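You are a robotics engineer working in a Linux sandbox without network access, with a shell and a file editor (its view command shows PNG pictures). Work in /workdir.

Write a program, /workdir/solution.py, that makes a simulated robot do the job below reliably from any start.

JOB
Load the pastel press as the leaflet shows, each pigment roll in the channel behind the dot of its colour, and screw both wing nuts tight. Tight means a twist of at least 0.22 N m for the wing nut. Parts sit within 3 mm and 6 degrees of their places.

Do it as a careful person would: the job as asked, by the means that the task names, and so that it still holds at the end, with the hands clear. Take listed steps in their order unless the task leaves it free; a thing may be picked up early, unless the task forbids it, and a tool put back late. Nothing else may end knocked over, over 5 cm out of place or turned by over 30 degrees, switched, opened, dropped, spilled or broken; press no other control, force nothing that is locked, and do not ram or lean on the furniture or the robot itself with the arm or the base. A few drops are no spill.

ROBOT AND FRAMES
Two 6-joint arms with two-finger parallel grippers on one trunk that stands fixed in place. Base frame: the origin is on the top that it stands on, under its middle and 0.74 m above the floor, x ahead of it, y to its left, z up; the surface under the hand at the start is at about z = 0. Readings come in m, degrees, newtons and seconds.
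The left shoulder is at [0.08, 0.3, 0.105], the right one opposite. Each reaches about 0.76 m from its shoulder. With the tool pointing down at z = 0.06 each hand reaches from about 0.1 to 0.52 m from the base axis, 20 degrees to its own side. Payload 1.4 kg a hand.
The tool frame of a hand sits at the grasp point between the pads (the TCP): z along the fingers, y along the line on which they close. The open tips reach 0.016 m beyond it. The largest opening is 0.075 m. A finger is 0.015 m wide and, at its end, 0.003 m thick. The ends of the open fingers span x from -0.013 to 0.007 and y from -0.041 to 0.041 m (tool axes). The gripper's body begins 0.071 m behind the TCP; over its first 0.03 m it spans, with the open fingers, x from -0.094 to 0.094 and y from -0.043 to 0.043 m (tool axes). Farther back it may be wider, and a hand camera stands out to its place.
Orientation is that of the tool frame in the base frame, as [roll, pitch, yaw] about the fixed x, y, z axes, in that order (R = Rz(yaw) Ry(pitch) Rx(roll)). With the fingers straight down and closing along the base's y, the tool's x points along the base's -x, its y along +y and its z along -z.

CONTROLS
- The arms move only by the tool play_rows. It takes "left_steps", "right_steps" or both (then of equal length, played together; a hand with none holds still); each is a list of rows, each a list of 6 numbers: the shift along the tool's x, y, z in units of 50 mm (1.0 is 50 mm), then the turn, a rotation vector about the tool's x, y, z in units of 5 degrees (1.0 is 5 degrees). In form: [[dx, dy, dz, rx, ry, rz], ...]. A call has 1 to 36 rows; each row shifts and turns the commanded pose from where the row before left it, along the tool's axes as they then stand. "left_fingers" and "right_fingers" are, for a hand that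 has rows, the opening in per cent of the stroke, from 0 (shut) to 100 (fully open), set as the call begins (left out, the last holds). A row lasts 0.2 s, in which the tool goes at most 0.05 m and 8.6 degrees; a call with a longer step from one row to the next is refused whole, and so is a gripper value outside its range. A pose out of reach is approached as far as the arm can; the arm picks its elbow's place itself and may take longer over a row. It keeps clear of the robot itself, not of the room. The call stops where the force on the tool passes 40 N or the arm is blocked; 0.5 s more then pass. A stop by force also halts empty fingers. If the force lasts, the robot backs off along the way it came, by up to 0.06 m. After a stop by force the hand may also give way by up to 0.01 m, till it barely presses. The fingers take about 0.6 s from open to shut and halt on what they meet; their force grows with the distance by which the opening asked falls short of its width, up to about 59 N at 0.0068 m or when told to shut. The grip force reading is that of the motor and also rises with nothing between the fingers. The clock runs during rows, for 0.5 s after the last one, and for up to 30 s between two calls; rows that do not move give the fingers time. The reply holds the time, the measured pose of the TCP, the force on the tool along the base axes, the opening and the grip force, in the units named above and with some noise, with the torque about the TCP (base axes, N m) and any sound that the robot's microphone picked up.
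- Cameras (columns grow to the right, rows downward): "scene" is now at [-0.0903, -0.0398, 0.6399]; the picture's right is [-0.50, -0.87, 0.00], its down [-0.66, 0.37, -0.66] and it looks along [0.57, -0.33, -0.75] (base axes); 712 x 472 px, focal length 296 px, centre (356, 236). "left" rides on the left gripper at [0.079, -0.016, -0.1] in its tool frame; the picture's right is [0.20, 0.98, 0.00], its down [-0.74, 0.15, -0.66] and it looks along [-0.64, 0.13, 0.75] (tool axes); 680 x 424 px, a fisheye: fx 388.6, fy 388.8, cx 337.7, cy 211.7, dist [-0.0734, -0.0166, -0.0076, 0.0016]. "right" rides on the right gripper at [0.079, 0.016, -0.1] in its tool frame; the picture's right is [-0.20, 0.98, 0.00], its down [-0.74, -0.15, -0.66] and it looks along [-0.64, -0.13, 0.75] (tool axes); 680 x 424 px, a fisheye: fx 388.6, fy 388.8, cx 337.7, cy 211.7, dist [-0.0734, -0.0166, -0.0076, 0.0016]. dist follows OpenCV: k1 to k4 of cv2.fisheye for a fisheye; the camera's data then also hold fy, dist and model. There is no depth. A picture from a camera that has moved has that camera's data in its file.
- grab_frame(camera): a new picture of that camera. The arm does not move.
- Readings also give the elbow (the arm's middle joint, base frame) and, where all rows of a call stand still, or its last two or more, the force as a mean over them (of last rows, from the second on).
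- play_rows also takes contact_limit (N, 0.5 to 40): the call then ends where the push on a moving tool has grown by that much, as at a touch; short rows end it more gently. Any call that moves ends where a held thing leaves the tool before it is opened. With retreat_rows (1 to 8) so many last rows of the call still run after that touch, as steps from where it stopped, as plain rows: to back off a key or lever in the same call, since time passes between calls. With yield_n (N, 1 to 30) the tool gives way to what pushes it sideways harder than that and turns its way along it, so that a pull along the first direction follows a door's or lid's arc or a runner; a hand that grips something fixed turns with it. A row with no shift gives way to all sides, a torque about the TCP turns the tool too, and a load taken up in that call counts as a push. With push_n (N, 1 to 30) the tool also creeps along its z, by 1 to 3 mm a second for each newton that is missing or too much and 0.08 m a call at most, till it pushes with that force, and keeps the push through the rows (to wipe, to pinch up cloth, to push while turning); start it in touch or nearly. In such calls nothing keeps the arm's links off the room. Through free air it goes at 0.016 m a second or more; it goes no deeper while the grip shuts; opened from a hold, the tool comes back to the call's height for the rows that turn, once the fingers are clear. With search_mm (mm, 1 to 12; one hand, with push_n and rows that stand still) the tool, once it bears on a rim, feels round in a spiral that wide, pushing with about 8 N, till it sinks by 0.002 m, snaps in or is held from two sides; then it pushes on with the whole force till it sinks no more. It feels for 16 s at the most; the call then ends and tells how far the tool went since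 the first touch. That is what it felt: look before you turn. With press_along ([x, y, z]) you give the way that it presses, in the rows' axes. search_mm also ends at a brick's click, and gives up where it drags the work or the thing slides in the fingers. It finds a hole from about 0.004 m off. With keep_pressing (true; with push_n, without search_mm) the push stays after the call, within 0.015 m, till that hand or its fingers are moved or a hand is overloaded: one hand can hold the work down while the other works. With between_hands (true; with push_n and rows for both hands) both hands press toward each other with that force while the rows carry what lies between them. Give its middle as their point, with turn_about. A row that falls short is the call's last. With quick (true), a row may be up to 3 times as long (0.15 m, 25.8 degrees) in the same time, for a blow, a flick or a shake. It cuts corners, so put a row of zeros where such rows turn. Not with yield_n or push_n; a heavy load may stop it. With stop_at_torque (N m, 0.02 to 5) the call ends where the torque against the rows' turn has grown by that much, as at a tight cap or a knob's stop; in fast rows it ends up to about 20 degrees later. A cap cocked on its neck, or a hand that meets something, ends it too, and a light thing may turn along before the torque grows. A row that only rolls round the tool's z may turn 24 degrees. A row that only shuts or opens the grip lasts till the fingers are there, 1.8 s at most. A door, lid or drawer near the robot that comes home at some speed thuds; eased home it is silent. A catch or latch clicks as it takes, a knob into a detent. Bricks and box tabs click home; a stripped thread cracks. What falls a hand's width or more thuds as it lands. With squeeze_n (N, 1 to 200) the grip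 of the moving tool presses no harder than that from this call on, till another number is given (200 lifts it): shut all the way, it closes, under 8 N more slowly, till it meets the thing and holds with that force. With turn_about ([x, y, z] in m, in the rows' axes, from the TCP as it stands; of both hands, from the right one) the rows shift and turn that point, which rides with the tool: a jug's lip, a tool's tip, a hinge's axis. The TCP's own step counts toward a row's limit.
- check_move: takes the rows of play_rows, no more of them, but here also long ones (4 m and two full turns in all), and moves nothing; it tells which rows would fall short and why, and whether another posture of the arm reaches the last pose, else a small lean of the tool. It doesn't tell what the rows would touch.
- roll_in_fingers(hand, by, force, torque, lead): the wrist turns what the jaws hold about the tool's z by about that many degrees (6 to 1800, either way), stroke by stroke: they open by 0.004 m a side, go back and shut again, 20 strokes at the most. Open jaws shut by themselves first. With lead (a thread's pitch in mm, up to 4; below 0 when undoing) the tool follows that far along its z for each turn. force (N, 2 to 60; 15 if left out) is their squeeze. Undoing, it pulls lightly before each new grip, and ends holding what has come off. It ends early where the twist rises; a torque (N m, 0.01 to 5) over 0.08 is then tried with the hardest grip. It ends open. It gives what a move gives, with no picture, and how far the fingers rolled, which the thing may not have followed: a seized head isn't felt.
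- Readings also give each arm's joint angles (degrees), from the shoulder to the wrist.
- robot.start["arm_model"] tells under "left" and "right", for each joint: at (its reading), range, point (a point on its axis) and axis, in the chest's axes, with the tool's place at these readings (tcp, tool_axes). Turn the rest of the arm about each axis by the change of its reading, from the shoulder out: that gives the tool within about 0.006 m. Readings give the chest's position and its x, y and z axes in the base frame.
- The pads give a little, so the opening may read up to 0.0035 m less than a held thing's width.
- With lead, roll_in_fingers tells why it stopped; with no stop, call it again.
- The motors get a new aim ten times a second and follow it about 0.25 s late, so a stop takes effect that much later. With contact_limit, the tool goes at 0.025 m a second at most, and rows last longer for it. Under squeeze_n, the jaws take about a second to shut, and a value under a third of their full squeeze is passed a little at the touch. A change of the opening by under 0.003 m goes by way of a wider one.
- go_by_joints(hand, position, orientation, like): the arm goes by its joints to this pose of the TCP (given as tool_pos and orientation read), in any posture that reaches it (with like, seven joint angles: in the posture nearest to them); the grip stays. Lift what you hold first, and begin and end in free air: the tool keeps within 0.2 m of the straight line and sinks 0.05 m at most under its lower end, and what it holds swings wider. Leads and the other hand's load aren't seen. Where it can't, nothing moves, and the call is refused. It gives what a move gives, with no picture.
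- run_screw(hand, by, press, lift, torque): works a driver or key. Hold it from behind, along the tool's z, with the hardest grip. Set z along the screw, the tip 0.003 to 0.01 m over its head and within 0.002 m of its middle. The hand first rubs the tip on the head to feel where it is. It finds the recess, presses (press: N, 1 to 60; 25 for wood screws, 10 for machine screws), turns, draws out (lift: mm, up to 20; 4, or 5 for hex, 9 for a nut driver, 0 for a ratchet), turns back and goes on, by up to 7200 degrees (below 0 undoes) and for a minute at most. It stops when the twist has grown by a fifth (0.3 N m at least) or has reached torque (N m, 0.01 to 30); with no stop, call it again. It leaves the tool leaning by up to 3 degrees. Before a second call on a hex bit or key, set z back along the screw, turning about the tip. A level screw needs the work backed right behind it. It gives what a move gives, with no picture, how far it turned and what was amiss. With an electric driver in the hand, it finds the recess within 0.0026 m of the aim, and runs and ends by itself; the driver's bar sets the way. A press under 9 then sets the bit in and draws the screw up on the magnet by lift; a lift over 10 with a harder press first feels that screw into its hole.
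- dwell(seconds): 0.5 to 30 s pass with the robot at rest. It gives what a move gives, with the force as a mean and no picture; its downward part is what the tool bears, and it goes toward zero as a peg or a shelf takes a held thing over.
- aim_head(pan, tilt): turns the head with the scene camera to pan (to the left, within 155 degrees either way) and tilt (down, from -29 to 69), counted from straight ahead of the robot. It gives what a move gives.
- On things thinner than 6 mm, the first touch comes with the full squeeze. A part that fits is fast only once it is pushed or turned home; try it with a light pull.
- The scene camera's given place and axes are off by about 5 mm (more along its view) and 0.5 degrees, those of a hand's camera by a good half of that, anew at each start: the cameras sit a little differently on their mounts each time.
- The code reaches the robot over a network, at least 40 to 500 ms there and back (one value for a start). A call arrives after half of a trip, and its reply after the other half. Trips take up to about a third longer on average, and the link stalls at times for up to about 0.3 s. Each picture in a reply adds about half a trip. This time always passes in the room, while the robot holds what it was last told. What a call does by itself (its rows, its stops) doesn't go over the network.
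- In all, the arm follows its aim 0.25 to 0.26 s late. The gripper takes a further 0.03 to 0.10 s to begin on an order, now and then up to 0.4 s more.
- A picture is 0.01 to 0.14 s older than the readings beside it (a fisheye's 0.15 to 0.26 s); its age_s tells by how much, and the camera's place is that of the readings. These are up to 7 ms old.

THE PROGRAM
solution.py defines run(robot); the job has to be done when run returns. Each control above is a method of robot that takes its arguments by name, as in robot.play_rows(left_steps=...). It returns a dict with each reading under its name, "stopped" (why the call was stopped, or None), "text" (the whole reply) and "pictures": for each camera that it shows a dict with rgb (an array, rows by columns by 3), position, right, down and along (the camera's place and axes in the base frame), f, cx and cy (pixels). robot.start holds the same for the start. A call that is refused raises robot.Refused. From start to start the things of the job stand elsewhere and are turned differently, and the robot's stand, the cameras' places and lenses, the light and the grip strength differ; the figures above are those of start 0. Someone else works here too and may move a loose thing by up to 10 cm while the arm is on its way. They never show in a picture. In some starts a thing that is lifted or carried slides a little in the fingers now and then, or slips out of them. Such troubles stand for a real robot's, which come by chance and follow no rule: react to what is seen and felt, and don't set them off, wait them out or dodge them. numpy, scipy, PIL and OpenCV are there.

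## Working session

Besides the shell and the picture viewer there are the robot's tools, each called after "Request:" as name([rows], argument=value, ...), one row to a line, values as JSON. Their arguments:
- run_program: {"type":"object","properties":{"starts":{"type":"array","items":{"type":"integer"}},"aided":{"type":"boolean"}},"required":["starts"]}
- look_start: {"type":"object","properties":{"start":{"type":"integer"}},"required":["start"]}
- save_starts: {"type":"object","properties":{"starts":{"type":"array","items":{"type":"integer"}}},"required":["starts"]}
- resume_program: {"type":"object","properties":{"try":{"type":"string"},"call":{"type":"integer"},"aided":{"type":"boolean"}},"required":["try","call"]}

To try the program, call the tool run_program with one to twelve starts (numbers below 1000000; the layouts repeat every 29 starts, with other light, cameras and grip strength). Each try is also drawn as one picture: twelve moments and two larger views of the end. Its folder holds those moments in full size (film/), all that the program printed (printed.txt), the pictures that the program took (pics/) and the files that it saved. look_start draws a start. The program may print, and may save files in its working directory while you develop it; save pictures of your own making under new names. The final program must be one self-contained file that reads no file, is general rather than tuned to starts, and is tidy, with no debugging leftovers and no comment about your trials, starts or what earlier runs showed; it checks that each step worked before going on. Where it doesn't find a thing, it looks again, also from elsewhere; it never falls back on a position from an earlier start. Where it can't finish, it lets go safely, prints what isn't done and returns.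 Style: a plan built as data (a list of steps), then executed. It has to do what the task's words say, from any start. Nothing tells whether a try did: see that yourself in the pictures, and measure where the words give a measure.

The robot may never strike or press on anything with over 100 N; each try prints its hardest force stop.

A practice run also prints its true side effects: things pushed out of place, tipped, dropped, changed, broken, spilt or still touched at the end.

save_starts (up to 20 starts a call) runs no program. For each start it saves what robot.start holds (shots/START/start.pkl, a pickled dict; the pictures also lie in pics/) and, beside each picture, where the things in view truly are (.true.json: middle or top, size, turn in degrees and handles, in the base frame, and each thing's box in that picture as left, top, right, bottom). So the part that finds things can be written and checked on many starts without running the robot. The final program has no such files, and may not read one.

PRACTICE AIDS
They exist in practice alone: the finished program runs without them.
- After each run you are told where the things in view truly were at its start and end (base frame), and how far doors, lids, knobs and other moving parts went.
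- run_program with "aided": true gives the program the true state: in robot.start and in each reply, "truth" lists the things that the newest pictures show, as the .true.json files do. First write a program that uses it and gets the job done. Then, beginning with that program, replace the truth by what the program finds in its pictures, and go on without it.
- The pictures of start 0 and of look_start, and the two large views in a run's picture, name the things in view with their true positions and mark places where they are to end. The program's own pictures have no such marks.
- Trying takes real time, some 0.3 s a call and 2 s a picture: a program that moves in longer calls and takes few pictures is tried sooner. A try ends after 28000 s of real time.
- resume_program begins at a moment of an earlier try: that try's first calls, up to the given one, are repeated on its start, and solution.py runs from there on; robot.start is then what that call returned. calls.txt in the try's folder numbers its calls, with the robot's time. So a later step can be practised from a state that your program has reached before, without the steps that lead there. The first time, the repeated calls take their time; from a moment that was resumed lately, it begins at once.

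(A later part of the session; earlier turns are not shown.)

```bash
cd /workdir; ls; wc -l src/*.py dev/*.py; cat solution.py
```

```text
ck
dev
pics
runs
shots
solution.py
src
start0
v
   130 src/00_head.py
    87 src/10_arm.py
   270 src/20_view.py
   131 src/30_shapes.py
   100 src/35_scene.py
    91 src/40_calibration.py
    59 src/45_room.py
   222 src/50_hand.py
   167 src/60_job.py
  1257 dev/_all.py
    14 dev/a.py
    38 dev/ba.py
    36 dev/cal1.py
    29 dev/cal2.py
    25 dev/cam.py
    18 dev/crop.py
    10 dev/dbg.py
    27 dev/dv.py
   109 dev/edge.py
    49 dev/ex.py
    22 dev/fing.py
    33 dev/fing2.py
    36 dev/fing3.py
    52 dev/fing4.py
    50 dev/kin.py
    54 dev/lab.py
    16 dev/lay.py
    20 dev/plotlay.py
    29 dev/replay.py
    62 dev/sh.py
    11 dev/sheet.py
  3254 total
import sys; sys.path.insert(0,'/workdir/dev')
from lab import *
def run(robot):
    job=Job(Spy(robot)); find_press(job); locate_leaflet(job); make_way(job); calibrate(job); hand=job.hand
    save('cal',job.robot,job,hand)
    b=hand.bearing(job.press()[:3,3]); foot=np.r_[hand.arm.foot,0]
    for az,r,z,lean in [(-10,.42,.17,10),(22,.42,.17,10),(5,.52,.17,20),(45,.28,.13,0),(10,.2,.13,0),(-35,.25,.13,0)]:
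        h=b+az*DEG; T=leaning(hand,foot+about_z(h)@(r,0,z),h,lean,0)
        if T is None: log('skip',az,r); continue
        hand.go(T,0); v=hand.look(); job.fix(v); dv.DEV(job,v,'survey',lean=round(np.arccos(-T[2,2])/DEG))
```

```bash
cd /workdir; cat src/00_head.py src/10_arm.py src/20_view.py
```

```text
"""Load the pastel press: lower mould, three pigment rolls, upper mould, two wing nuts.

The arm's readings are some millimetres and degrees off, so the working hand first calibrates
itself against the press with its own camera, and every part is placed by what that camera sees.
Lengths are in metres and angles in radians unless a name or a comment says otherwise.
"""
from dataclasses import dataclass
from functools import cache, cached_property

import cv2
import numpy as np
from scipy.optimize import least_squares
from scipy.spatial.transform import Rotation

MM = 0.001
DEG = np.pi / 180
UP = np.array([0.0, 0.0, 1.0])


class Trouble(Exception):
    """A step did not work."""


# ------------------------------------------------------------------------------------ geometry

def rotation(vector):
    return cv2.Rodrigues(np.asarray(vector, float))[0]


def rotation_vector(R):
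    w = np.array([R[2, 1] - R[1, 2], R[0, 2] - R[2, 0], R[1, 0] - R[0, 1]]) / 2
    sine = np.linalg.norm(w)
    angle = np.arctan2(sine, (np.trace(R) - 1) / 2)
    if angle > 3.1:
        return cv2.Rodrigues(R)[0].ravel()
    return w * (angle / sine if sine > 1e-9 else 1.0)


def about_x(angle):
    c, s = np.cos(angle), np.sin(angle)
    return np.array([[1, 0, 0], [0, c, -s], [0, s, c]])


def about_y(angle):
    c, s = np.cos(angle), np.sin(angle)
    return np.array([[c, 0, s], [0, 1, 0], [-s, 0, c]])


def about_z(angle):
    c, s = np.cos(angle), np.sin(angle)
    return np.array([[c, -s, 0], [s, c, 0], [0, 0, 1]])


def pose(R=None, p=(0, 0, 0)):
    T = np.eye(4)
    if R is not None:
        T[:3, :3] = R
    T[:3, 3] = p
    return T


def flat_pose(x, y, yaw, z=0.0):
    return pose(about_z(yaw), (x, y, z))


def shift(x=0.0, y=0.0, z=0.0):
    return pose(None, (x, y, z))


def inverse(T):
    return pose(T[:3, :3].T, -T[:3, :3].T @ T[:3, 3])


def apply(T, points):
    return np.asarray(points, float) @ T[:3, :3].T + T[:3, 3]


def twist(six):
    """The pose of a shift (first three numbers) and a rotation vector (last three)."""
    return pose(rotation(six[3:]), six[:3])


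def untwist(T):
    return np.concatenate([T[:3, 3], rotation_vector(T[:3, :3])])


def between(A, B, part):
    return A @ twist(untwist(inverse(A) @ B) * part)


def raised(T, height):
    return shift(z=height) @ T


def squared_up(M):
    u, _, vt = np.linalg.svd(np.asarray(M, float))
    return u @ vt


def unit(v):
    v = np.asarray(v, float)
    return v / (np.linalg.norm(v, axis=-1, keepdims=True) + 1e-12)


def cross(a, b):
    return np.array([a[1] * b[2] - a[2] * b[1], a[2] * b[0] - a[0] * b[2], a[0] * b[1] - a[1] * b[0]])


def wrap(angle, period=2 * np.pi):
    return (angle + period / 2) % period - period / 2


def yaw_of(T):
    return np.arctan2(T[1, 0], T[0, 0])


def tilt_of(T):
    return np.arccos(np.clip(T[2, 2], -1, 1))


def spread(shifts_mm, turns_deg):
    """The covariance of a pose with these standard deviations along and about its axes."""
    return np.diag(np.concatenate([np.multiply(shifts_mm, MM), np.multiply(turns_deg, DEG)]) ** 2)


def pointing(heading, lean=0.0, roll=0.0):
    """Tool axes: fingers down but leaning towards `heading`, then rolled about themselves."""
    return about_z(heading) @ about_y(-lean) @ np.diag([-1.0, 1.0, -1.0]) @ about_z(roll)


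# ---------------------------------------------------------------------------------- kinematics

class Arm:
    """The six joints of one arm, from the robot's own model of it."""

    JOINTS = [0, 1, 3, 4, 5, 6]
    MARGIN = np.array([3, 3, 8, 3, 6, 3]) * DEG

    def __init__(self, start, side):
        model, chest = start["arm_model"][side], np.array(start["chest position"])
        self.rest = np.array(model["at"])[self.JOINTS] * DEG
        self.low, self.high = np.array(model["range"])[self.JOINTS].T * DEG
        self.points = np.array(model["point"])[self.JOINTS] + chest
        self.axes = unit(np.array(model["axis"])[self.JOINTS])
        self.rest_tool = pose(squared_up(np.array(model["tool_axes"]).T), model["tcp"] + chest)
        self.skews = [np.cross(np.eye(3), axis) for axis in self.axes]
        self.foot = self.points[0, :2]

        p, a = self.points, self.axes
        wrist = p[5] + a[5] * (a[5] @ (p[4] - p[5]))
        self.wrist = apply(inverse(self.rest_tool), wrist)
        _, heading, out, side_axis, ahead, below = self._wrist_axes(self.rest_tool)
        self.shoulder = np.array([(p[1] - p[0]) @ out, p[1, 2]])
        self.upper_arm = np.linalg.norm(np.cross(p[2] - p[1], side_axis))
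        self.forearm = np.linalg.norm(np.cross(p[3] - p[2], side_axis))
        self.wrist_link = np.array([(wrist - p[3]) @ ahead, (wrist - p[3]) @ below])
        own_axes = [UP, side_axis, side_axis, side_axis, ahead, self.rest_tool[:3, 2]]
        self.signs = np.sign([axis @ own for axis, own in zip(a, own_axes)])
        self.rest_angles = self._angles(self.rest_tool)[0]

    def _wrist_axes(self, tool):
        wrist = apply(tool, self.wrist)
        heading = np.arctan2(wrist[1] - self.foot[1], wrist[0] - self.foot[0])
        out = np.array([np.cos(heading), np.sin(heading), 0.0])
        side_axis = np.array([-out[1], out[0], 0.0])
        ahead = unit(cross(tool[:3, 2], side_axis))
        return wrist, heading, out, side_axis, ahead, cross(side_axis, ahead)

    def _angles(self, tool):
        wrist, heading, out, _, ahead, below = self._wrist_axes(tool)
        end = wrist - self.wrist_link[0] * ahead - self.wrist_link[1] * below
        r, z = (end[:2] - self.foot) @ out[:2] - self.shoulder[0], end[2] - self.shoulder[1]
        a, b, span = self.upper_arm, self.forearm, np.hypot(r, z)
        elbow = np.arccos(np.clip((span ** 2 - a * a - b * b) / (2 * a * b), -1, 1))
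        shoulder = np.arctan2(-z, r) - np.arctan2(b * np.sin(elbow), a + b * np.cos(elbow))
        pitch = np.arctan2(-ahead[2], ahead @ out)
        back, along = -tool[:3, 0], tool[:3, 2]
        sway = np.arctan2(cross(below, along) @ ahead, below @ along)
        roll = np.arctan2(cross(ahead, back) @ along, ahead @ back)
        angles = np.array([heading, shoulder, elbow, pitch - shoulder - elbow, sway, roll])
        return angles, max(0.0, span - a - b)

    def solve(self, tool):
        """The joint angles for a tool pose, and by how much the arm is too short for it."""
        angles, short = self._angles(tool)
        return self.rest + self.signs * wrap(angles - self.rest_angles), short

    def chain(self, q):
        """The tool pose at these joint angles, and each joint's place and axis."""
        R, t, places, axes = np.eye(3), np.zeros(3), [], []
        for point, axis, K, turn in zip(self.points, self.axes, self.skews, q - self.rest):
            places.append(R @ point + t)
            axes.append(R @ axis)
            step = np.eye(3) + np.sin(turn) * K + (1 - np.cos(turn)) * K @ K
            t = t + R @ (point - step @ point)
            R = R @ step
        return pose(R, t) @ self.rest_tool, np.array(places), np.array(axes)

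    def tool(self, q):
        return self.chain(q)[0]

    def weight_torques(self, q):
        """Roughly what each joint bears of the arm's own weight, in N m."""
        tool, p, axes = self.chain(q)
        masses = [(1, 1.4, (p[1] + p[2]) / 2), (2, 1.0, (p[2] + p[3]) / 2), (3, 0.4, p[4]),
                  (5, 0.9, apply(tool, (-0.04, 0, -0.11)))]
        torques = np.zeros(6)
        for last, mass, centre in masses:
            lever = centre - p[:last + 1]
            torques[:last + 1] -= 9.81 * mass * (axes[:last + 1, 0] * lever[:, 1] - axes[:last + 1, 1] * lever[:, 0])
        return torques

    def room(self, q):
        """How far the joints are from their usable ends; below zero when one is beyond."""
        return float(np.min(np.minimum(q - self.low, self.high - q) - self.MARGIN))


# -------------------------------------------------------------------------------------- vision

class View:
    """One picture with its lens, the camera's pose and a mask of what the robot hides."""

    def __init__(self, picture):
        self.rgb = np.asarray(picture["rgb"])
        self.height, self.width = self.rgb.shape[:2]
        axes = np.array([picture["right"], picture["down"], picture["along"]]).T
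        self.read_pose = pose(squared_up(axes), picture["position"])
        self.pose = self.read_pose
        self.focal = np.array([picture["f"], picture.get("fy", picture["f"])])
        self.centre = np.array([picture["cx"], picture["cy"]])
        self.lens = picture.get("dist")
        self.hidden = np.zeros((self.height, self.width), bool)
        self.blocks = []
        red, green, blue = np.moveaxis(self.rgb.astype(np.float32), 2, 0)
        self.channels = np.dstack([red + green + blue, 4 * (red - green), 1.5 * (red + green) - 3 * blue])

    def _bent(self, angle):
        square, k = angle * angle, self.lens
        return angle * (1 + square * (k[0] + square * (k[1] + square * (k[2] + square * k[3]))))

    def pixels(self, points):
        """Where points, given in the camera's axes, show in the picture."""
        p = np.asarray(points, float)
        if self.lens is None:
            return p[..., :2] / np.maximum(p[..., 2:], 1e-3) * self.focal + self.centre
        radius = np.hypot(p[..., 0], p[..., 1]) + 1e-12
        angle = np.minimum(np.arctan2(radius, p[..., 2]), 1.25)
        return p[..., :2] * (self._bent(angle) / radius)[..., None] * self.focal + self.centre

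    def project(self, points):
        return self.pixels(apply(inverse(self.pose), points))

    def rays(self, pixels):
        """The directions of pixels, in the camera's axes."""
        m = (np.asarray(pixels, float) - self.centre) / self.focal
        if self.lens is None:
            return unit(np.concatenate([m, np.ones_like(m[..., :1])], -1))
        radius, table = np.linalg.norm(m, axis=-1) + 1e-12, np.linspace(0, 1.25, 400)
        angle = np.interp(radius, self._bent(table), table)
        return np.concatenate([m * (np.sin(angle) / radius)[..., None], np.cos(angle)[..., None]], -1)

    def on_plane(self, pixels, height):
        ray = self.rays(pixels) @ self.pose[:3, :3].T
        return self.pose[:3, 3] + ray * (height - self.pose[2, 3]) / np.minimum(ray[..., 2:], -1e-3)

    def shows(self, pixels, border=3):
        u, v = pixels[..., 0], pixels[..., 1]
        inside = (u > border) & (u < self.width - 1 - border) & (v > border) & (v < self.height - 1 - border)
        rows = np.clip(np.rint(v), 0, self.height - 1).astype(int)
        columns = np.clip(np.rint(u), 0, self.width - 1).astype(int)
        return inside & ~self.hidden[rows, columns]

    def sample(self, pixels, image=None, smooth=cv2.INTER_LINEAR):
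        image = self.channels if image is None else image
        grid = np.asarray(pixels, np.float32).reshape(len(pixels), -1, 2)
        found = cv2.remap(image, grid, None, smooth, borderMode=cv2.BORDER_REPLICATE)
        return found.reshape(pixels.shape[:-1] + image.shape[2:])

    def nearest_edges(self, pixels, normals, reach, signs):
        """For each pixel, the offset along its normal of the best edge near it, and its contrast."""
        steps = np.arange(-reach - 1.5, reach + 1.51, 0.5)
        tangents = normals[:, ::-1] * (1, -1)
        grid = (pixels[:, None, None] + steps[:, None, None] * normals[:, None, None]
                + np.array([-1.0, 0.0, 1.0])[:, None] * tangents[:, None, None])
        profile = self.sample(grid, smooth=cv2.INTER_CUBIC).mean(2)
        profile /= (profile[..., 0].mean(1) + 30)[:, None, None]
        slope, steps = (profile[:, 4:] - profile[:, :-4]) / 2, steps[2:-2]
        signed = np.maximum(np.einsum("nsc,nc->ns", slope, signs), 0)
        size = np.where(signs.any(1)[:, None], signed, np.linalg.norm(slope, axis=2))
        peaks = (size[:, 1:-1] > size[:, :-2]) & (size[:, 1:-1] >= size[:, 2:])
        merit = np.sqrt(size[:, 1:-1]) * peaks * np.exp(-2 * (steps[1:-1] / reach) ** 2)
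        n, k = np.arange(len(pixels)), merit.argmax(1) + 1
        before, top, after = size[n, k - 1], size[n, k], size[n, k + 1]
        nudge = np.clip((before - after) / np.minimum(before - 2 * top + after, -1e-9), -1, 1)
        return steps[k] + nudge / 4, top * (merit.max(1) > 0)

    @cached_property
    def edge_distances(self):
        """For each of eight directions, every pixel's distance from an edge that runs that way."""
        soft = cv2.GaussianBlur(self.channels, (0, 0), 1.0)
        light = soft[..., :1] + 30
        dx, dy = (cv2.Sobel(soft, cv2.CV_32F, *order, scale=0.125) / light for order in ((1, 0), (0, 1)))
        angle = np.arctan2(2 * (dx * dy).sum(2), (dx * dx - dy * dy).sum(2)) / 2
        size = np.sqrt((dx * dx + dy * dy).sum(2)) * 1000
        edges = cv2.Canny((size * np.cos(angle)).astype(np.int16), (size * np.sin(angle)).astype(np.int16),
                          15, 35, L2gradient=True) > 0
        near = [edges & ~self.hidden & (np.abs(wrap(angle - k * np.pi / 8, np.pi)) < 20 * DEG) for k in range(8)]
        return np.dstack([cv2.distanceTransform((~m).astype(np.uint8), cv2.DIST_L2, 3) for m in near])


class Outline:
    """Points on the edges of a thing, in mm and in its own axes, as seen from one place.

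    `inside` gives the colour change expected on stepping across an edge to its left as seen from
    the camera, in the view's three channels; without it any change will do.
    """

    def __init__(self):
        self.parts = []

    def add(self, points, tangents, keep=True, inside=(0, 0, 0)):
        points = np.asarray(points, float)
        rows = np.hstack([points * MM, np.broadcast_to(unit(tangents), points.shape),
                          np.broadcast_to(unit(inside), points.shape)])
        self.parts.append(rows[np.broadcast_to(keep, len(points))])

    def line(self, a, b, step=4.0, **options):
        a, b = np.array(a, float), np.array(b, float)
        count = max(1, round(np.linalg.norm(b - a) / step))
        self.add(a + (np.arange(count) + 0.5)[:, None] / count * (b - a), b - a, **options)

    def arc(self, centre, radius, count=16, middle=0.0, span=2 * np.pi, **options):
        angle = middle + ((np.arange(count) + 0.5) / count - 0.5) * span
        c, s, zero = np.cos(angle), np.sin(angle), np.zeros(count)
        self.add(np.add(centre, radius * np.stack([c, s, zero], 1)), np.stack([-s, c, zero], 1), **options)

    def column(self, eye, x, y, radius, bottom, top, step=3.0, **options):
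        """The two sides of an upright cylinder; returns the direction from it to the eye."""
        facing = np.arctan2(eye[1] - y, eye[0] - x)
        distance = np.hypot(eye[0] - x, eye[1] - y)
        if distance > 3 * radius:
            for way in (1, -1):
                angle = facing + way * np.arccos(radius / distance)
                foot = (x + radius * np.cos(angle), y + radius * np.sin(angle))
                ends = [(*foot, bottom), (*foot, top)][::way]
                self.line(*ends, step, **options)
        return facing

    def rim(self, eye, x0, x1, y0, y1, z, step=4.0, which="all", sides=(0, 1, 2, 3), **options):
        """A level rectangle: all sides, those that face the eye ("near") or the others ("far")."""
        corners = [(x0, y0, z), (x1, y0, z), (x1, y1, z), (x0, y1, z)]
        near = [eye[1] < y0, eye[0] > x1, eye[1] > y1, eye[0] < x0]
        for i in sides:
            if which == "all" or near[i] == (which == "near"):
                self.line(corners[i], corners[(i + 1) % 4], step, **options)

    def silhouette(self, eye, bodies, step=2.0, **options):
        """The outer edge of some convex bodies together, each given by its corners."""
        ahead = unit(-eye)
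        right = unit(cross(ahead, np.eye(3)[np.abs(ahead).argmin()]))

        def flat(points):
            local = (points - eye) @ np.array([right, cross(ahead, right), ahead]).T
            return (1000 * local[:, :2] / local[:, 2:]).astype(np.float32)
        hulls = [body[cv2.convexHull(flat(body), clockwise=True, returnPoints=False).ravel()] for body in bodies]
        for hull in hulls:
            sides = np.roll(hull, -1, 0) - hull
            lengths = np.linalg.norm(np.cross(sides, ahead), axis=1) + 1e-9
            ends = np.cumsum(lengths)
            marks = np.arange(step / 2, ends[-1], step)
            side = np.searchsorted(ends, marks)
            points = hull[side] + sides[side] * (1 - (ends[side] - marks) / lengths[side])[:, None]
            keep = np.ones(len(points), bool)
            for other in (flat(other) for other in hulls if other is not hull):
                along, to = unit(np.roll(other, -1, 0) - other), flat(points)[:, None] - other
                keep &= (along[:, 0] * to[..., 1] - along[:, 1] * to[..., 0]).max(1) > 3
            self.add(points, sides[side], keep, **options)

    def behind(self, eye, low, high):
        """Drop the points so far that a box hides."""
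        rows = self.rows()
        self.parts = [rows[~box_hides(eye * MM, rows[:, :3], np.multiply(low, MM), np.multiply(high, MM))]]

    def rows(self):
        return np.vstack(self.parts) if self.parts else np.zeros((0, 9))


def box_hides(eye, points, low, high):
    ray = points - eye
    ray = np.where(np.abs(ray) < 1e-9, 1e-9, ray)
    a, b = (low - eye) / ray, (high - eye) / ray
    enters, leaves = np.minimum(a, b).max(1), np.maximum(a, b).min(1)
    return (enters < leaves) & (leaves > 0) & (enters < 1 - 0.5 * MM / np.linalg.norm(ray, axis=1))


def seen_edges(view, shape, place):
    """The points of a shape at `place` that the view shows: points, pixels, normals, signs."""
    relative = inverse(view.pose) @ place
    rows = shape(inverse(relative)[:3, 3] / MM).rows()
    points = rows[:, :3]
    in_camera = apply(relative, points)
    pixels = view.pixels(in_camera)
    keep = (in_camera[:, 2] > 0.02) & view.shows(pixels)
    for frame, low, high in view.blocks:
        into = inverse(frame)
        keep &= ~box_hides(apply(into, view.pose[:3, 3]), apply(into @ place, points), low, high)
    along = unit(view.pixels(apply(relative, points + 0.2 * MM * rows[:, 3:6])) - pixels)
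    return points[keep], pixels[keep], along[keep, ::-1] * (1, -1), rows[keep, 6:]


@dataclass
class Fit:
    """A pose found in a picture, what the picture says about it, and how well the edges agree."""
    place: np.ndarray
    information: np.ndarray
    share: float = 0.0
    count: int = 0
    score: float = -np.inf

    def noise(self):
        """The covariance of the pose, allowing for errors that neighbouring edge points share."""
        vague = np.linalg.inv(spread([100] * 3, [30] * 3))
        return 4 * np.linalg.inv(self.information + vague) + spread([0.1] * 3, [0.04] * 3)


def best_fit(fits):
    return max(fits, key=lambda fit: fit.score)


def fit_edges(view, shape, expected, doubt, start=None, reaches=(8, 5, 3, 2, 2)):
    """Move a shape from `start` onto the picture's edges, held near `expected` by the covariance."""
    place = expected if start is None else start
    stiffness = np.linalg.inv(doubt)
    to_camera = inverse(view.pose)
    for reach in reaches:
        points, pixels, normals, signs = seen_edges(view, shape, place)
        if len(points) < 8:
            return Fit(expected, np.zeros((6, 6)))
        offsets, contrast = view.nearest_edges(pixels, normals, reach, signs)
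        targets = pixels + offsets[:, None] * normals
        trust = np.clip((contrast - 0.015) / 0.08, 0, 1)
        for _ in range(3):
            relative = to_camera @ place
            in_camera = apply(relative, points)
            here = view.pixels(in_camera)
            moved = view.pixels(in_camera[:, None] + 1e-5 * relative[:3, :3].T)
            slope = np.einsum("nkc,nc->nk", moved - here[:, None], normals) / 1e-5
            jacobian = np.hstack([slope, np.cross(points, slope)])
            miss = ((here - targets) * normals).sum(1)
            weight = trust / (1 + (miss / (0.25 * reach)) ** 2) / (0.35 * reach) ** 2
            information = jacobian.T @ (jacobian * weight[:, None])
            away = untwist(inverse(expected) @ place)
            pull = jacobian.T @ (weight * miss) + stiffness @ away
            place = place @ twist(-np.linalg.solve(information + stiffness, pull))
    agree = (contrast > 0.025) * np.exp(-(miss / 0.9) ** 2)
    return Fit(place, information, float(agree.mean()), len(points), float(agree.sum() - away @ stiffness @ away / 2))


def rough_scores(view, rows, expected, twists, tolerance):
    """How well outline points lie on edges, for many small moves away from a pose at once."""
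    relative = inverse(view.pose) @ expected
    turns = relative[:3, :3] @ Rotation.from_rotvec(twists[:, 3:]).as_matrix()
    points = rows[:, :3] @ turns.transpose(0, 2, 1) + apply(relative, twists[:, :3])[:, None]
    pixels = view.pixels(points)
    along = view.pixels(points + MM * rows[:, 3:6] @ turns.transpose(0, 2, 1)) - pixels
    way = np.rint(np.arctan2(-along[..., 0], along[..., 1]) * 8 / np.pi).astype(int) % 8
    u, v = np.moveaxis(np.clip(np.rint(pixels), 0, (view.width - 1, view.height - 1)).astype(int), 2, 0)
    closeness = np.maximum(0, 1 - view.edge_distances[v, u, way] / tolerance)
    return np.where(view.shows(pixels), closeness, 0.25).mean(1)


def search_edges(view, shape, expected, doubt, draws=1500, tries=5):
    """Scatter poses as the covariance allows, close in on the best and fit the most promising."""
    random, root = np.random.default_rng(0), np.linalg.cholesky(doubt)
    rows = shape(apply(inverse(expected), view.pose[:3, 3]) / MM).rows()
    rows = rows[random.permutation(len(rows))[:90]]
    twists = random.normal(size=(draws, 6)) @ root.T
    for tolerance, scatter in ((14, 0.25), (8, 0.1), (5, 0.04)):
        best = twists[np.argsort(-rough_scores(view, rows, expected, twists, tolerance))[:draws // 30]]
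        twists = np.vstack([best, np.repeat(best, 15, 0) + scatter * random.normal(size=(15 * len(best), 6)) @ root.T])
    starts = [np.zeros(6)]
    for draw in twists[np.argsort(-rough_scores(view, rows, expected, twists, 4))]:
        if len(starts) < tries and all(np.linalg.norm(np.linalg.solve(root, draw - s)) > 0.8 for s in starts):
            starts.append(draw)
    return best_fit(fit_edges(view, shape, expected, doubt, expected @ twist(start)) for start in starts)
```

```bash
cd /workdir; cat src/30_shapes.py src/35_scene.py src/40_calibration.py src/45_room.py
```

```text
# -------------------------------------------------------------------------------------- shapes
# Outlines are in mm. The press's axes: origin on the table midway between the studs, x along them
# towards the tray. A mould's and a nut's: origin in the middle of the underside, x lengthwise.

OPEN = 75.0 * MM
BOARD_TOP = 10.0 * MM
BED_TOP = 23.4 * MM
STUD_X = 69.0 * MM
STUD_TOP = 74.0 * MM
CHANNEL_PITCH = 34.5 * MM
DOT_Y = -41.7 * MM
MOULD_LENGTH, MOULD_WIDTH = 166.0 * MM, 58.0 * MM
LOWER_HEIGHT, UPPER_HEIGHT = 18.0 * MM, 20.0 * MM
ROLL_RADIUS, ROLL_LENGTH = 8.0 * MM, 45.0 * MM
TRAY = (172, 348, -5, 75)                        # mm
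SHEET_HEIGHT, SHEET_SLANT = 305, 60 * DEG        # the leaflet, in mm up from its foot
DARKER, LIGHTER = (-1, 0, 0), (1, 0, 0)

# The corners of one finger, outwards from its pad: the tip's outer, inner and back corner, the
# kink and the shoulder on its outer side, and a point far up the pad's back edge.
FINGER = np.array([(6.4, 2.7, 15.5), (5.4, 0.2, 15.7), (-6.1, -0.2, 14.2),
                   (6.5, 7.5, -12.1), (6.4, 20.9, -44.1), (-41.9, 1.65, -25.9)])


def fingers_outline(opening):
    def shape(eye):
        outline = Outline()
        for way in (1, -1):
            outer, inner, back, kink, shoulder, heel = (FINGER + (0, opening / MM / 2, 0)) * (1, way, 1)
            edges = [(kink, shoulder, 4), (outer, kink, 4), (inner, outer, 1), (back, inner, 3), (heel, back, 4)]
            for a, b, step in edges:
                outline.line(*(b, a)[::way], step, inside=DARKER)
        return outline
    return shape


def fingers_mask(view, tool, opening):
    """What the fingers, their carriers and the lens's rim hide in a hand's picture."""
    mask = np.zeros(view.hidden.shape, np.uint8)
    base = np.array([(7, 26, -52), (7, 25, -72), (7, -2, -72), (-50, -1, -60)])
    parts = [FINGER[:4], np.vstack([FINGER[2:], base])]
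    for way in (1, -1):
        for part in parts:
            corners = (part + (0, opening / MM / 2, 0)) * (1, way, 1) * MM
            edges = corners[:, None, None] + np.linspace(0, 1, 7)[:, None] * (corners[:, None] - corners[:, None, None])
            for a in view.project(apply(tool, edges.reshape(-1, 3))).reshape(len(corners), -1, 2):
                cv2.fillConvexPoly(mask, cv2.convexHull(a.astype(np.int32)), 1)
    carrier = np.stack([np.full(9, 9.0), np.linspace(-65, 65, 9), np.full(9, -64.0)], 1) * MM
    line = view.project(apply(tool, carrier))
    cv2.fillPoly(mask, [np.vstack([line, (line[-1, 0], 500), (line[0, 0], 500)]).astype(np.int32)], 1)
    rows, columns = np.mgrid[:view.height, :view.width]
    return (cv2.dilate(mask, np.ones((7, 7), np.uint8)) > 0) | (np.hypot(columns - view.centre[0], rows - view.centre[1]) > 350)


def press_outline(eye):
    """The bed with its dots and studs, and the four cleats round it."""
    outline, top = Outline(), BED_TOP / MM
    outline.rim(eye, -95, 95, -52, 40, top, which="far")
    for x in (-CHANNEL_PITCH, 0, CHANNEL_PITCH):
        outline.arc((x / MM, DOT_Y / MM, top), 7.1, 20)
    outline.rim(eye, -60.6, 60.6, -67.3, -53, 18, 5, sides=(0, 1, 3))
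    outline.rim(eye, -60.6, 60.6, 41, 55.3, 18, 5, sides=(1, 2, 3))
    outline.rim(eye, 96, 110.8, -52.5, 40.5, 18, 5, sides=(0, 1, 2))
    outline.rim(eye, -110.8, -96, -52.5, 40.5, 18, 5, sides=(0, 2, 3))
    outline.behind(eye, (-95, -52, 10), (95, 40, top - 0.1))
    studs = (-STUD_X / MM, STUD_X / MM)
    for x in studs:
        outline.behind(eye, (x - 5, -5, 20), (x + 5, 5, 76))
    for x in studs:
        facing = outline.column(eye, x, 0, 4.0, 27, 71)
        outline.arc((x, 0, top), 4.0, 5, facing, 2.0)
        outline.arc((x, 0, STUD_TOP / MM), 3.1, 5, facing + np.pi, 2.0)
    return outline


def slab_outline(eye, height):
    outline, a, b = Outline(), MOULD_LENGTH / MM / 2, MOULD_WIDTH / MM / 2
    outline.rim(eye, -a, a, -b, b, 0, which="near")
    outline.rim(eye, -a, a, -b, b, height, which="far")
    for x in (-a, a):
        for y in (-b, b):
            if eye[0] / x > 1 or eye[1] / y > 1:
                outline.line((x, y, 0), (x, y, height))
    return outline, (-a, a, -b, b)


def lower_outline(eye):
    top = LOWER_HEIGHT / MM
    outline, sides = slab_outline(eye, top)
    outline.rim(eye, *sides, top, which="near", inside=LIGHTER)
    for x in (-STUD_X, STUD_X):
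        outline.arc((x / MM, 0, top), 4.2, inside=DARKER)
    for x in np.array([-1, 0, 1]) * CHANNEL_PITCH / MM:
        outline.rim(eye, x - 8.4, x + 8.4, -23.7, 23.7, top, inside=DARKER)
    return outline


def upper_outline(eye):
    top = UPPER_HEIGHT / MM
    outline, sides = slab_outline(eye, top)
    outline.rim(eye, *sides, top - 2, which="near")
    for x in (-STUD_X, STUD_X):
        outline.arc((x / MM, 0, top), 4.4)
    return outline


def ring(radius, z):
    angles = np.arange(24) * np.pi / 12
    return np.stack([radius * np.cos(angles), radius * np.sin(angles), np.full(24, z)], 1)


WING = np.array([(x, y, z) for x, z in ((7, 2.2), (20.4, 9.4), (20.5, 22.3), (17.9, 24.9), (12.5, 24.6), (7, 10))
                 for y in (-1.8, 1.8)])
NUT_BODIES = [np.vstack([ring(8.8, 0), ring(8.8, 10.9)]), WING, WING * (-1, 1, 1)]
ROLL_BODY = np.vstack([ring(6.5, -22.5), ring(7.9, -20.5), ring(7.9, 20.5), ring(6.5, 22.5)])[:, [0, 2, 1]]


def nut_outline(eye):
    outline = Outline()
    outline.silhouette(eye, NUT_BODIES, 1.5, inside=(0, 0, 1))
    return outline


def roll_outline(colour):
    def shape(eye):
        outline = Outline()
        outline.silhouette(eye, [ROLL_BODY], 2.0, inside={"red": (0, 1, 0), "yellow": (0, -0.3, 1), "blue": (0, -0.3, -1)}[colour])
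        return outline
    return shape


# ------------------------------------------------------------------- the board and the leaflet

def grid(xs, ys, zs):
    return np.stack(np.meshgrid(xs, ys, zs), -1).reshape(-1, 3).astype(float)


def board_outline(eye):
    """The work board with the bed and the tray on it, in the press's axes."""
    outline = Outline()
    outline.rim(eye, -380, 380, -150, 150, BOARD_TOP / MM, 12, which="far", inside=(0, -0.3, -1))
    outline.rim(eye, -380, 380, -150, 150, BOARD_TOP / MM / 2, 12, which="near", inside=(0, -0.3, -1))
    outline.rim(eye, -95, 95, -52, 40, BED_TOP / MM, 12, inside=(0, -1, 0))
    outline.rim(eye, *TRAY, 17, 12, inside=(0, 1, 0.5))
    return outline


def on_leaflet(x, up):
    """Points of the leaflet's slanting sheet in mm, `up` from its foot."""
    x, up = np.broadcast_arrays(x, up)
    return np.stack([x, up * np.cos(SHEET_SLANT), up * np.sin(SHEET_SLANT)], -1).reshape(-1, 3)


def leaflet_outline(eye):
    outline, corners = Outline(), on_leaflet([-210, 210, 210, -210], [0, 0, SHEET_HEIGHT, SHEET_HEIGHT])
    for a, b in zip(corners, np.roll(corners, -1, 0)):
        outline.line(a, b, 8, inside=(1, 0, -0.5))
    return outline


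def sample_at(view, image, points, places):
    """An image's values at a thing's points (mm) for many places (x, y, yaw), and which of them show."""
    c, s, (x, y, z) = np.cos(places[:, 2:]), np.sin(places[:, 2:]), points.T * MM
    pixels = view.project(np.stack([places[:, :1] + c * x - s * y, places[:, 1:2] + s * x + c * y, z + 0 * c], -1))
    return view.sample(pixels, image), view.shows(pixels)


def distinct(rows, apart, count):
    """The first few rows that differ from each other by more than `apart` somewhere."""
    found = []
    while len(rows) and len(found) < count:
        found.append(rows[0])
        rows = rows[(np.abs(rows - rows[0]) > apart).any(1)]
    return np.array(found)


def best_places(merit, count):
    """The places on the table (x, y, yaw) of the highest merit: a coarse grid, then closing in."""
    random, step = np.random.default_rng(0), np.array([0.04, 0.04, 10 * DEG])
    places = grid(np.arange(0, 0.9, step[0]), np.arange(-0.7, 0.7, step[1]), np.arange(0, 2 * np.pi, step[2]))
    for scatter in (0.5, 0.25, 0.12, 0.06):
        merits = np.concatenate([merit(part) for part in np.array_split(places, 1 + len(places) // 2000)])
        best = distinct(places[np.argsort(-merits)], scatter * step, 100)
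        places = np.vstack([best, np.repeat(best, 15, 0) + scatter * step * random.normal(size=(15 * len(best), 3))])
    return [flat_pose(*place) for place in distinct(places[np.argsort(-merit(places))], step / 2, count)]


def find_board(view):
    """The press's place, from the tints of table, board, bed and tray."""
    red, green, blue = np.moveaxis(np.log(cv2.GaussianBlur(view.rgb.astype(np.float32), (0, 0), 1.5) + 4), 2, 0)
    tints, along = np.dstack([blue - red, green - red]), np.linspace(-340, 340, 9)
    patches = [(grid(along, (-180, 180), 0), (0, 0)), (grid((-410, 410), (-120, -40, 40, 120), 0), (0, 0)),
               (grid(along, (-122, 122), 10), (0.28, 0.1)), (grid((-355, -250, -160), (-50, 50), 10), (0.28, 0.1)),
               (grid((-65, -20, 20, 65), (-20, 15), 23), (0.44, 0.31)), (grid((185, 233, 288, 335), (15, 55), 18), (-0.19, -0.16))]
    points = np.vstack([patch for patch, _ in patches])
    expected = np.vstack([np.tile(tint, (len(patch), 1)) for patch, tint in patches])

    def merit(places):
        found, shows = sample_at(view, tints, points, places)
        off = found - expected
        off -= (off * shows[..., None]).sum(1, keepdims=True) / (shows.sum(1)[:, None, None] + 1e-9)
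        return (shows * (np.maximum(0, 1 - np.linalg.norm(off, axis=2) / 0.2) - 0.35)).mean(1)
    places = [place @ flat_pose(0, 0, turn) for place in best_places(merit, 2) for turn in (0, np.pi)]
    return best_fit(fit_edges(view, board_outline, place, spread([15, 15, 5], [0.5, 0.5, 2])) for place in places)


def find_leaflet(view):
    """The leaflet's place, as a white sheet that is lighter than what lies round it."""
    red, _, blue = np.moveaxis(np.log(cv2.GaussianBlur(view.rgb.astype(np.float32), (0, 0), 0.7) + 4), 2, 0)
    light = cv2.morphologyEx(blue + np.minimum(blue - red, 0), cv2.MORPH_CLOSE, np.ones((9, 9), np.uint8))
    across, up = np.linspace(-185, 185, 8), np.linspace(25, SHEET_HEIGHT - 25, 6)
    inner, outer = (np.vstack([on_leaflet(across, -way), on_leaflet(across, SHEET_HEIGHT + way),
                               on_leaflet(-210 - way, up), on_leaflet(210 + way, up)]) for way in (-22, 22))
    white = np.percentile(light[~view.hidden], 99)

    def merit(places):
        (a, a_shows), (b, b_shows) = (sample_at(view, light, points, places) for points in (inner, outer))
        return (a_shows * (np.clip((a - white) / 0.5 + 0.7, -0.5, 0.3) + b_shows * np.clip((a - b) / 0.25 - 0.4, -0.6, 0.6))).mean(1)
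    return best_fit(search_edges(view, leaflet_outline, place, spread([20, 20, 5], [1.5, 1, 4]), 300, 2)
                    for place in best_places(merit, 6))


def hide_balls(view, spheres):
    mask = view.hidden.astype(np.uint8)
    for x, y, z, radius in moved_balls(inverse(view.pose), spheres):
        if z > 2 * radius:
            size = view.focal[0] * (radius + 4 * MM) * np.linalg.norm((x, y, z)) / z ** 2
            cv2.circle(mask, tuple(np.rint(view.pixels((x, y, z))).astype(int)), int(size) + 1, 1, -1)
    view.hidden = mask > 0


# --------------------------------------------------------------------------------- calibration

class Calibration:
    """What lies between an arm's readings and the truth: a Kalman filter fed by views of the press.

    Each joint has an offset, a slope, a flex under weight, some play and a part that wanders as the
    arm moves. The camera's seat on the hand and the place of the press are estimated with them.
    """

    OFFSET, SLOPE, FLEX, PLAY, WANDER, SEAT = (slice(i, i + 6) for i in range(0, 36, 6))
    PRESS = slice(36, 39)
    WANDERING = np.array([0.07, 0.12, 0.12, 0.15, 0.12, 0.12]) * DEG

    def __init__(self, arm, mount, press, q):
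        self.arm, self.mount, self.first_press = arm, mount, press
        self.q, self.way = q, np.zeros(6)
        self.home, self.home_torques = q, arm.weight_torques(q)
        self.state = np.zeros(39)
        self.state[self.PLAY] = -np.array([0.17, 0.05, 0.05, 0.05, 0.05, 0.05]) * DEG
        self.doubt = np.diag(np.concatenate([
            np.array([1.0, 2, 2, 2.5, 2.5, 2.5]) * DEG, np.full(6, 0.3 * DEG), np.full(6, 0.4 * DEG),
            np.full(6, 0.06 * DEG), self.WANDERING, np.full(3, 3 * MM), np.full(3, 0.25 * DEG),
            [10 * MM, 10 * MM, 1.5 * DEG]]) ** 2)

    def follow(self, q):
        """Take note of a new reading of the joints."""
        moved = q - self.q
        kept = np.exp(-(np.linalg.norm(moved) + 0.2 * DEG) / (40 * DEG))
        self.state[self.WANDER] *= kept
        self.doubt[self.WANDER] *= kept
        self.doubt[:, self.WANDER] *= kept
        self.shake(np.sqrt(1 - kept ** 2))
        self.q, self.way = q, np.clip(self.way + moved / (0.15 * DEG), -1, 1)

    def shake(self, amount):
        self.doubt[self.WANDER, self.WANDER] += np.diag((amount * self.WANDERING) ** 2)

    def _terms(self, q, way):
        return np.stack([np.ones(6), q - self.home, self.arm.weight_torques(q) - self.home_torques, way, np.ones(6)])

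    def error(self, q, way):
        """True joint angles minus read ones."""
        return (self._terms(q, way) * self.state[:30].reshape(5, 6)).sum(0)

    def tool(self):
        return self.arm.tool(self.q + self.error(self.q, self.way))

    def seat(self):
        return twist(self.state[self.SEAT]) @ self.mount

    def camera(self):
        return self.tool() @ self.seat()

    def press(self):
        return self.first_press @ flat_pose(*self.state[self.PRESS])

    def _slopes(self, place):
        """How a thing at `place` seems to move, in its own axes, with each part of the state."""
        tool, points, axes = self.arm.chain(self.q + self.error(self.q, self.way))
        R, p = place[:3, :3], place[:3, 3]

        def turns(about, at):
            return np.vstack([R.T @ np.cross(about, p - at).T, R.T @ about.T])
        joints = turns(axes, points)
        shifts = np.vstack([R.T @ tool[:3, :3], np.zeros((3, 3))])
        return np.hstack([-joints * term for term in self._terms(self.q, self.way)]
                         + [-shifts, -turns(tool[:3, :3].T, tool[:3, 3]), np.eye(6)[:, [0, 1, 5]]])

    def press_doubt(self):
        slopes = self._slopes(self.press())
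        return slopes @ self.doubt @ slopes.T

    def _update(self, slopes, miss, noise, before):
        gain = self.doubt @ slopes.T @ np.linalg.inv(slopes @ self.doubt @ slopes.T + noise)
        self.state = before + gain @ (miss + slopes @ (self.state - before))
        return gain

    def see_press(self, in_camera, noise):
        before = self.state.copy()
        for _ in range(3):
            slopes = self._slopes(self.press())
            gain = self._update(slopes, untwist(inverse(self.press()) @ self.camera() @ in_camera), noise, before)
        self.doubt = self.doubt - gain @ slopes @ self.doubt
        self.doubt = (self.doubt + self.doubt.T) / 2

    def see_fingers(self, in_camera, noise):
        slopes = -np.eye(39)[self.SEAT]
        gain = self._update(slopes, untwist(self.seat() @ in_camera), noise, self.state.copy())
        self.doubt = self.doubt - gain @ slopes @ self.doubt


# ---------------------------------------------------------------------------------- clearances

def balls(a, b, radius):
    """A row of overlapping balls from one point to another: x, y, z and radius of each."""
    count = 2 + int(np.linalg.norm(np.subtract(b, a)) / (1.5 * radius))
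    return np.column_stack([np.linspace(a, b, count), np.full(count, radius)])


def moved_balls(T, spheres):
    return np.column_stack([apply(T, spheres[:, :3]), spheres[:, 3]])


@cache
def hand_balls(side, opening_mm):
    """The gripper and its camera as balls in the tool's axes."""
    camera = (86, 17 if side == "right" else -17, -108)
    parts = [balls((-15, 0, -125), camera, 8), [(*camera, 24)], balls((-44, 0, -105), (-44, 0, -175), 32)]
    parts += [balls((-8, y, -76), (-82, y, -76), 15) for y in (-29, 0, 29)]
    for z, back, radius in ((13.5, -6.5, 2), (9, -11, 2.2), (3, -16, 2.6), (-4, -22, 3), (-12, -30, 4),
                            (-22, -38, 6), (-33, -52, 8), (-45, -80, 11), (-58, -100, 13)):
        for y in (opening_mm / 2 + radius, -opening_mm / 2 - radius):
            parts.append(balls((6.4 - radius, y, z), (back + radius, y, z), radius))
    return np.vstack(parts) * MM


def arm_balls(arm, q, in_hand):
    """The links of an arm as balls, with those given in the tool's axes."""
    tool, p, axes = arm.chain(q)
    knuckle = p[2] + 0.06 * unit(cross(p[3] - p[2], axes[2])) + 0.015 * unit(p[3] - p[2])
    links = [(p[1], p[2], 0.042, 7), (p[2], knuckle, 0.056, 2), (knuckle, p[3], 0.04, 6), (p[3], p[4], 0.044, 3)]
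    rows = [np.column_stack([a + np.arange(n)[:, None] / (n - 1) * (b - a), np.full(n, r)]) for a, b, r, n in links]
    return np.vstack(rows + [moved_balls(tool, in_hand)])


class Room:
    """What stands on the table, as boxes."""

    def __init__(self):
        self.boxes = {}
        self.put("table", np.eye(4), (-2000, -2000, -1000), (2000, 2000, 0))

    def put(self, name, place, low, high):
        """Enter a box by two corners, in mm and in the axes of `place`."""
        self.boxes[name] = (inverse(place @ shift(*np.add(low, high) * MM / 2))[:3], np.subtract(high, low) * MM / 2)

    def remove(self, name):
        self.boxes.pop(name, None)

    def gaps(self, spheres, ignore=()):
        """How far each of the balls is from the nearest box."""
        frames, halves = (np.array(x) for x in zip(*(box for name, box in self.boxes.items() if name not in ignore)))
        beyond = np.abs(frames[..., :3] @ spheres[:, :3].T + frames[..., 3:]) - halves[..., None]
        distances = np.sqrt((np.maximum(beyond, 0) ** 2).sum(1)) + np.minimum(beyond.max(1), 0)
        return distances.min(0) - spheres[:, 3]

    def gap(self, spheres, ignore=()):
        return float(self.gaps(spheres, ignore).min())
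```

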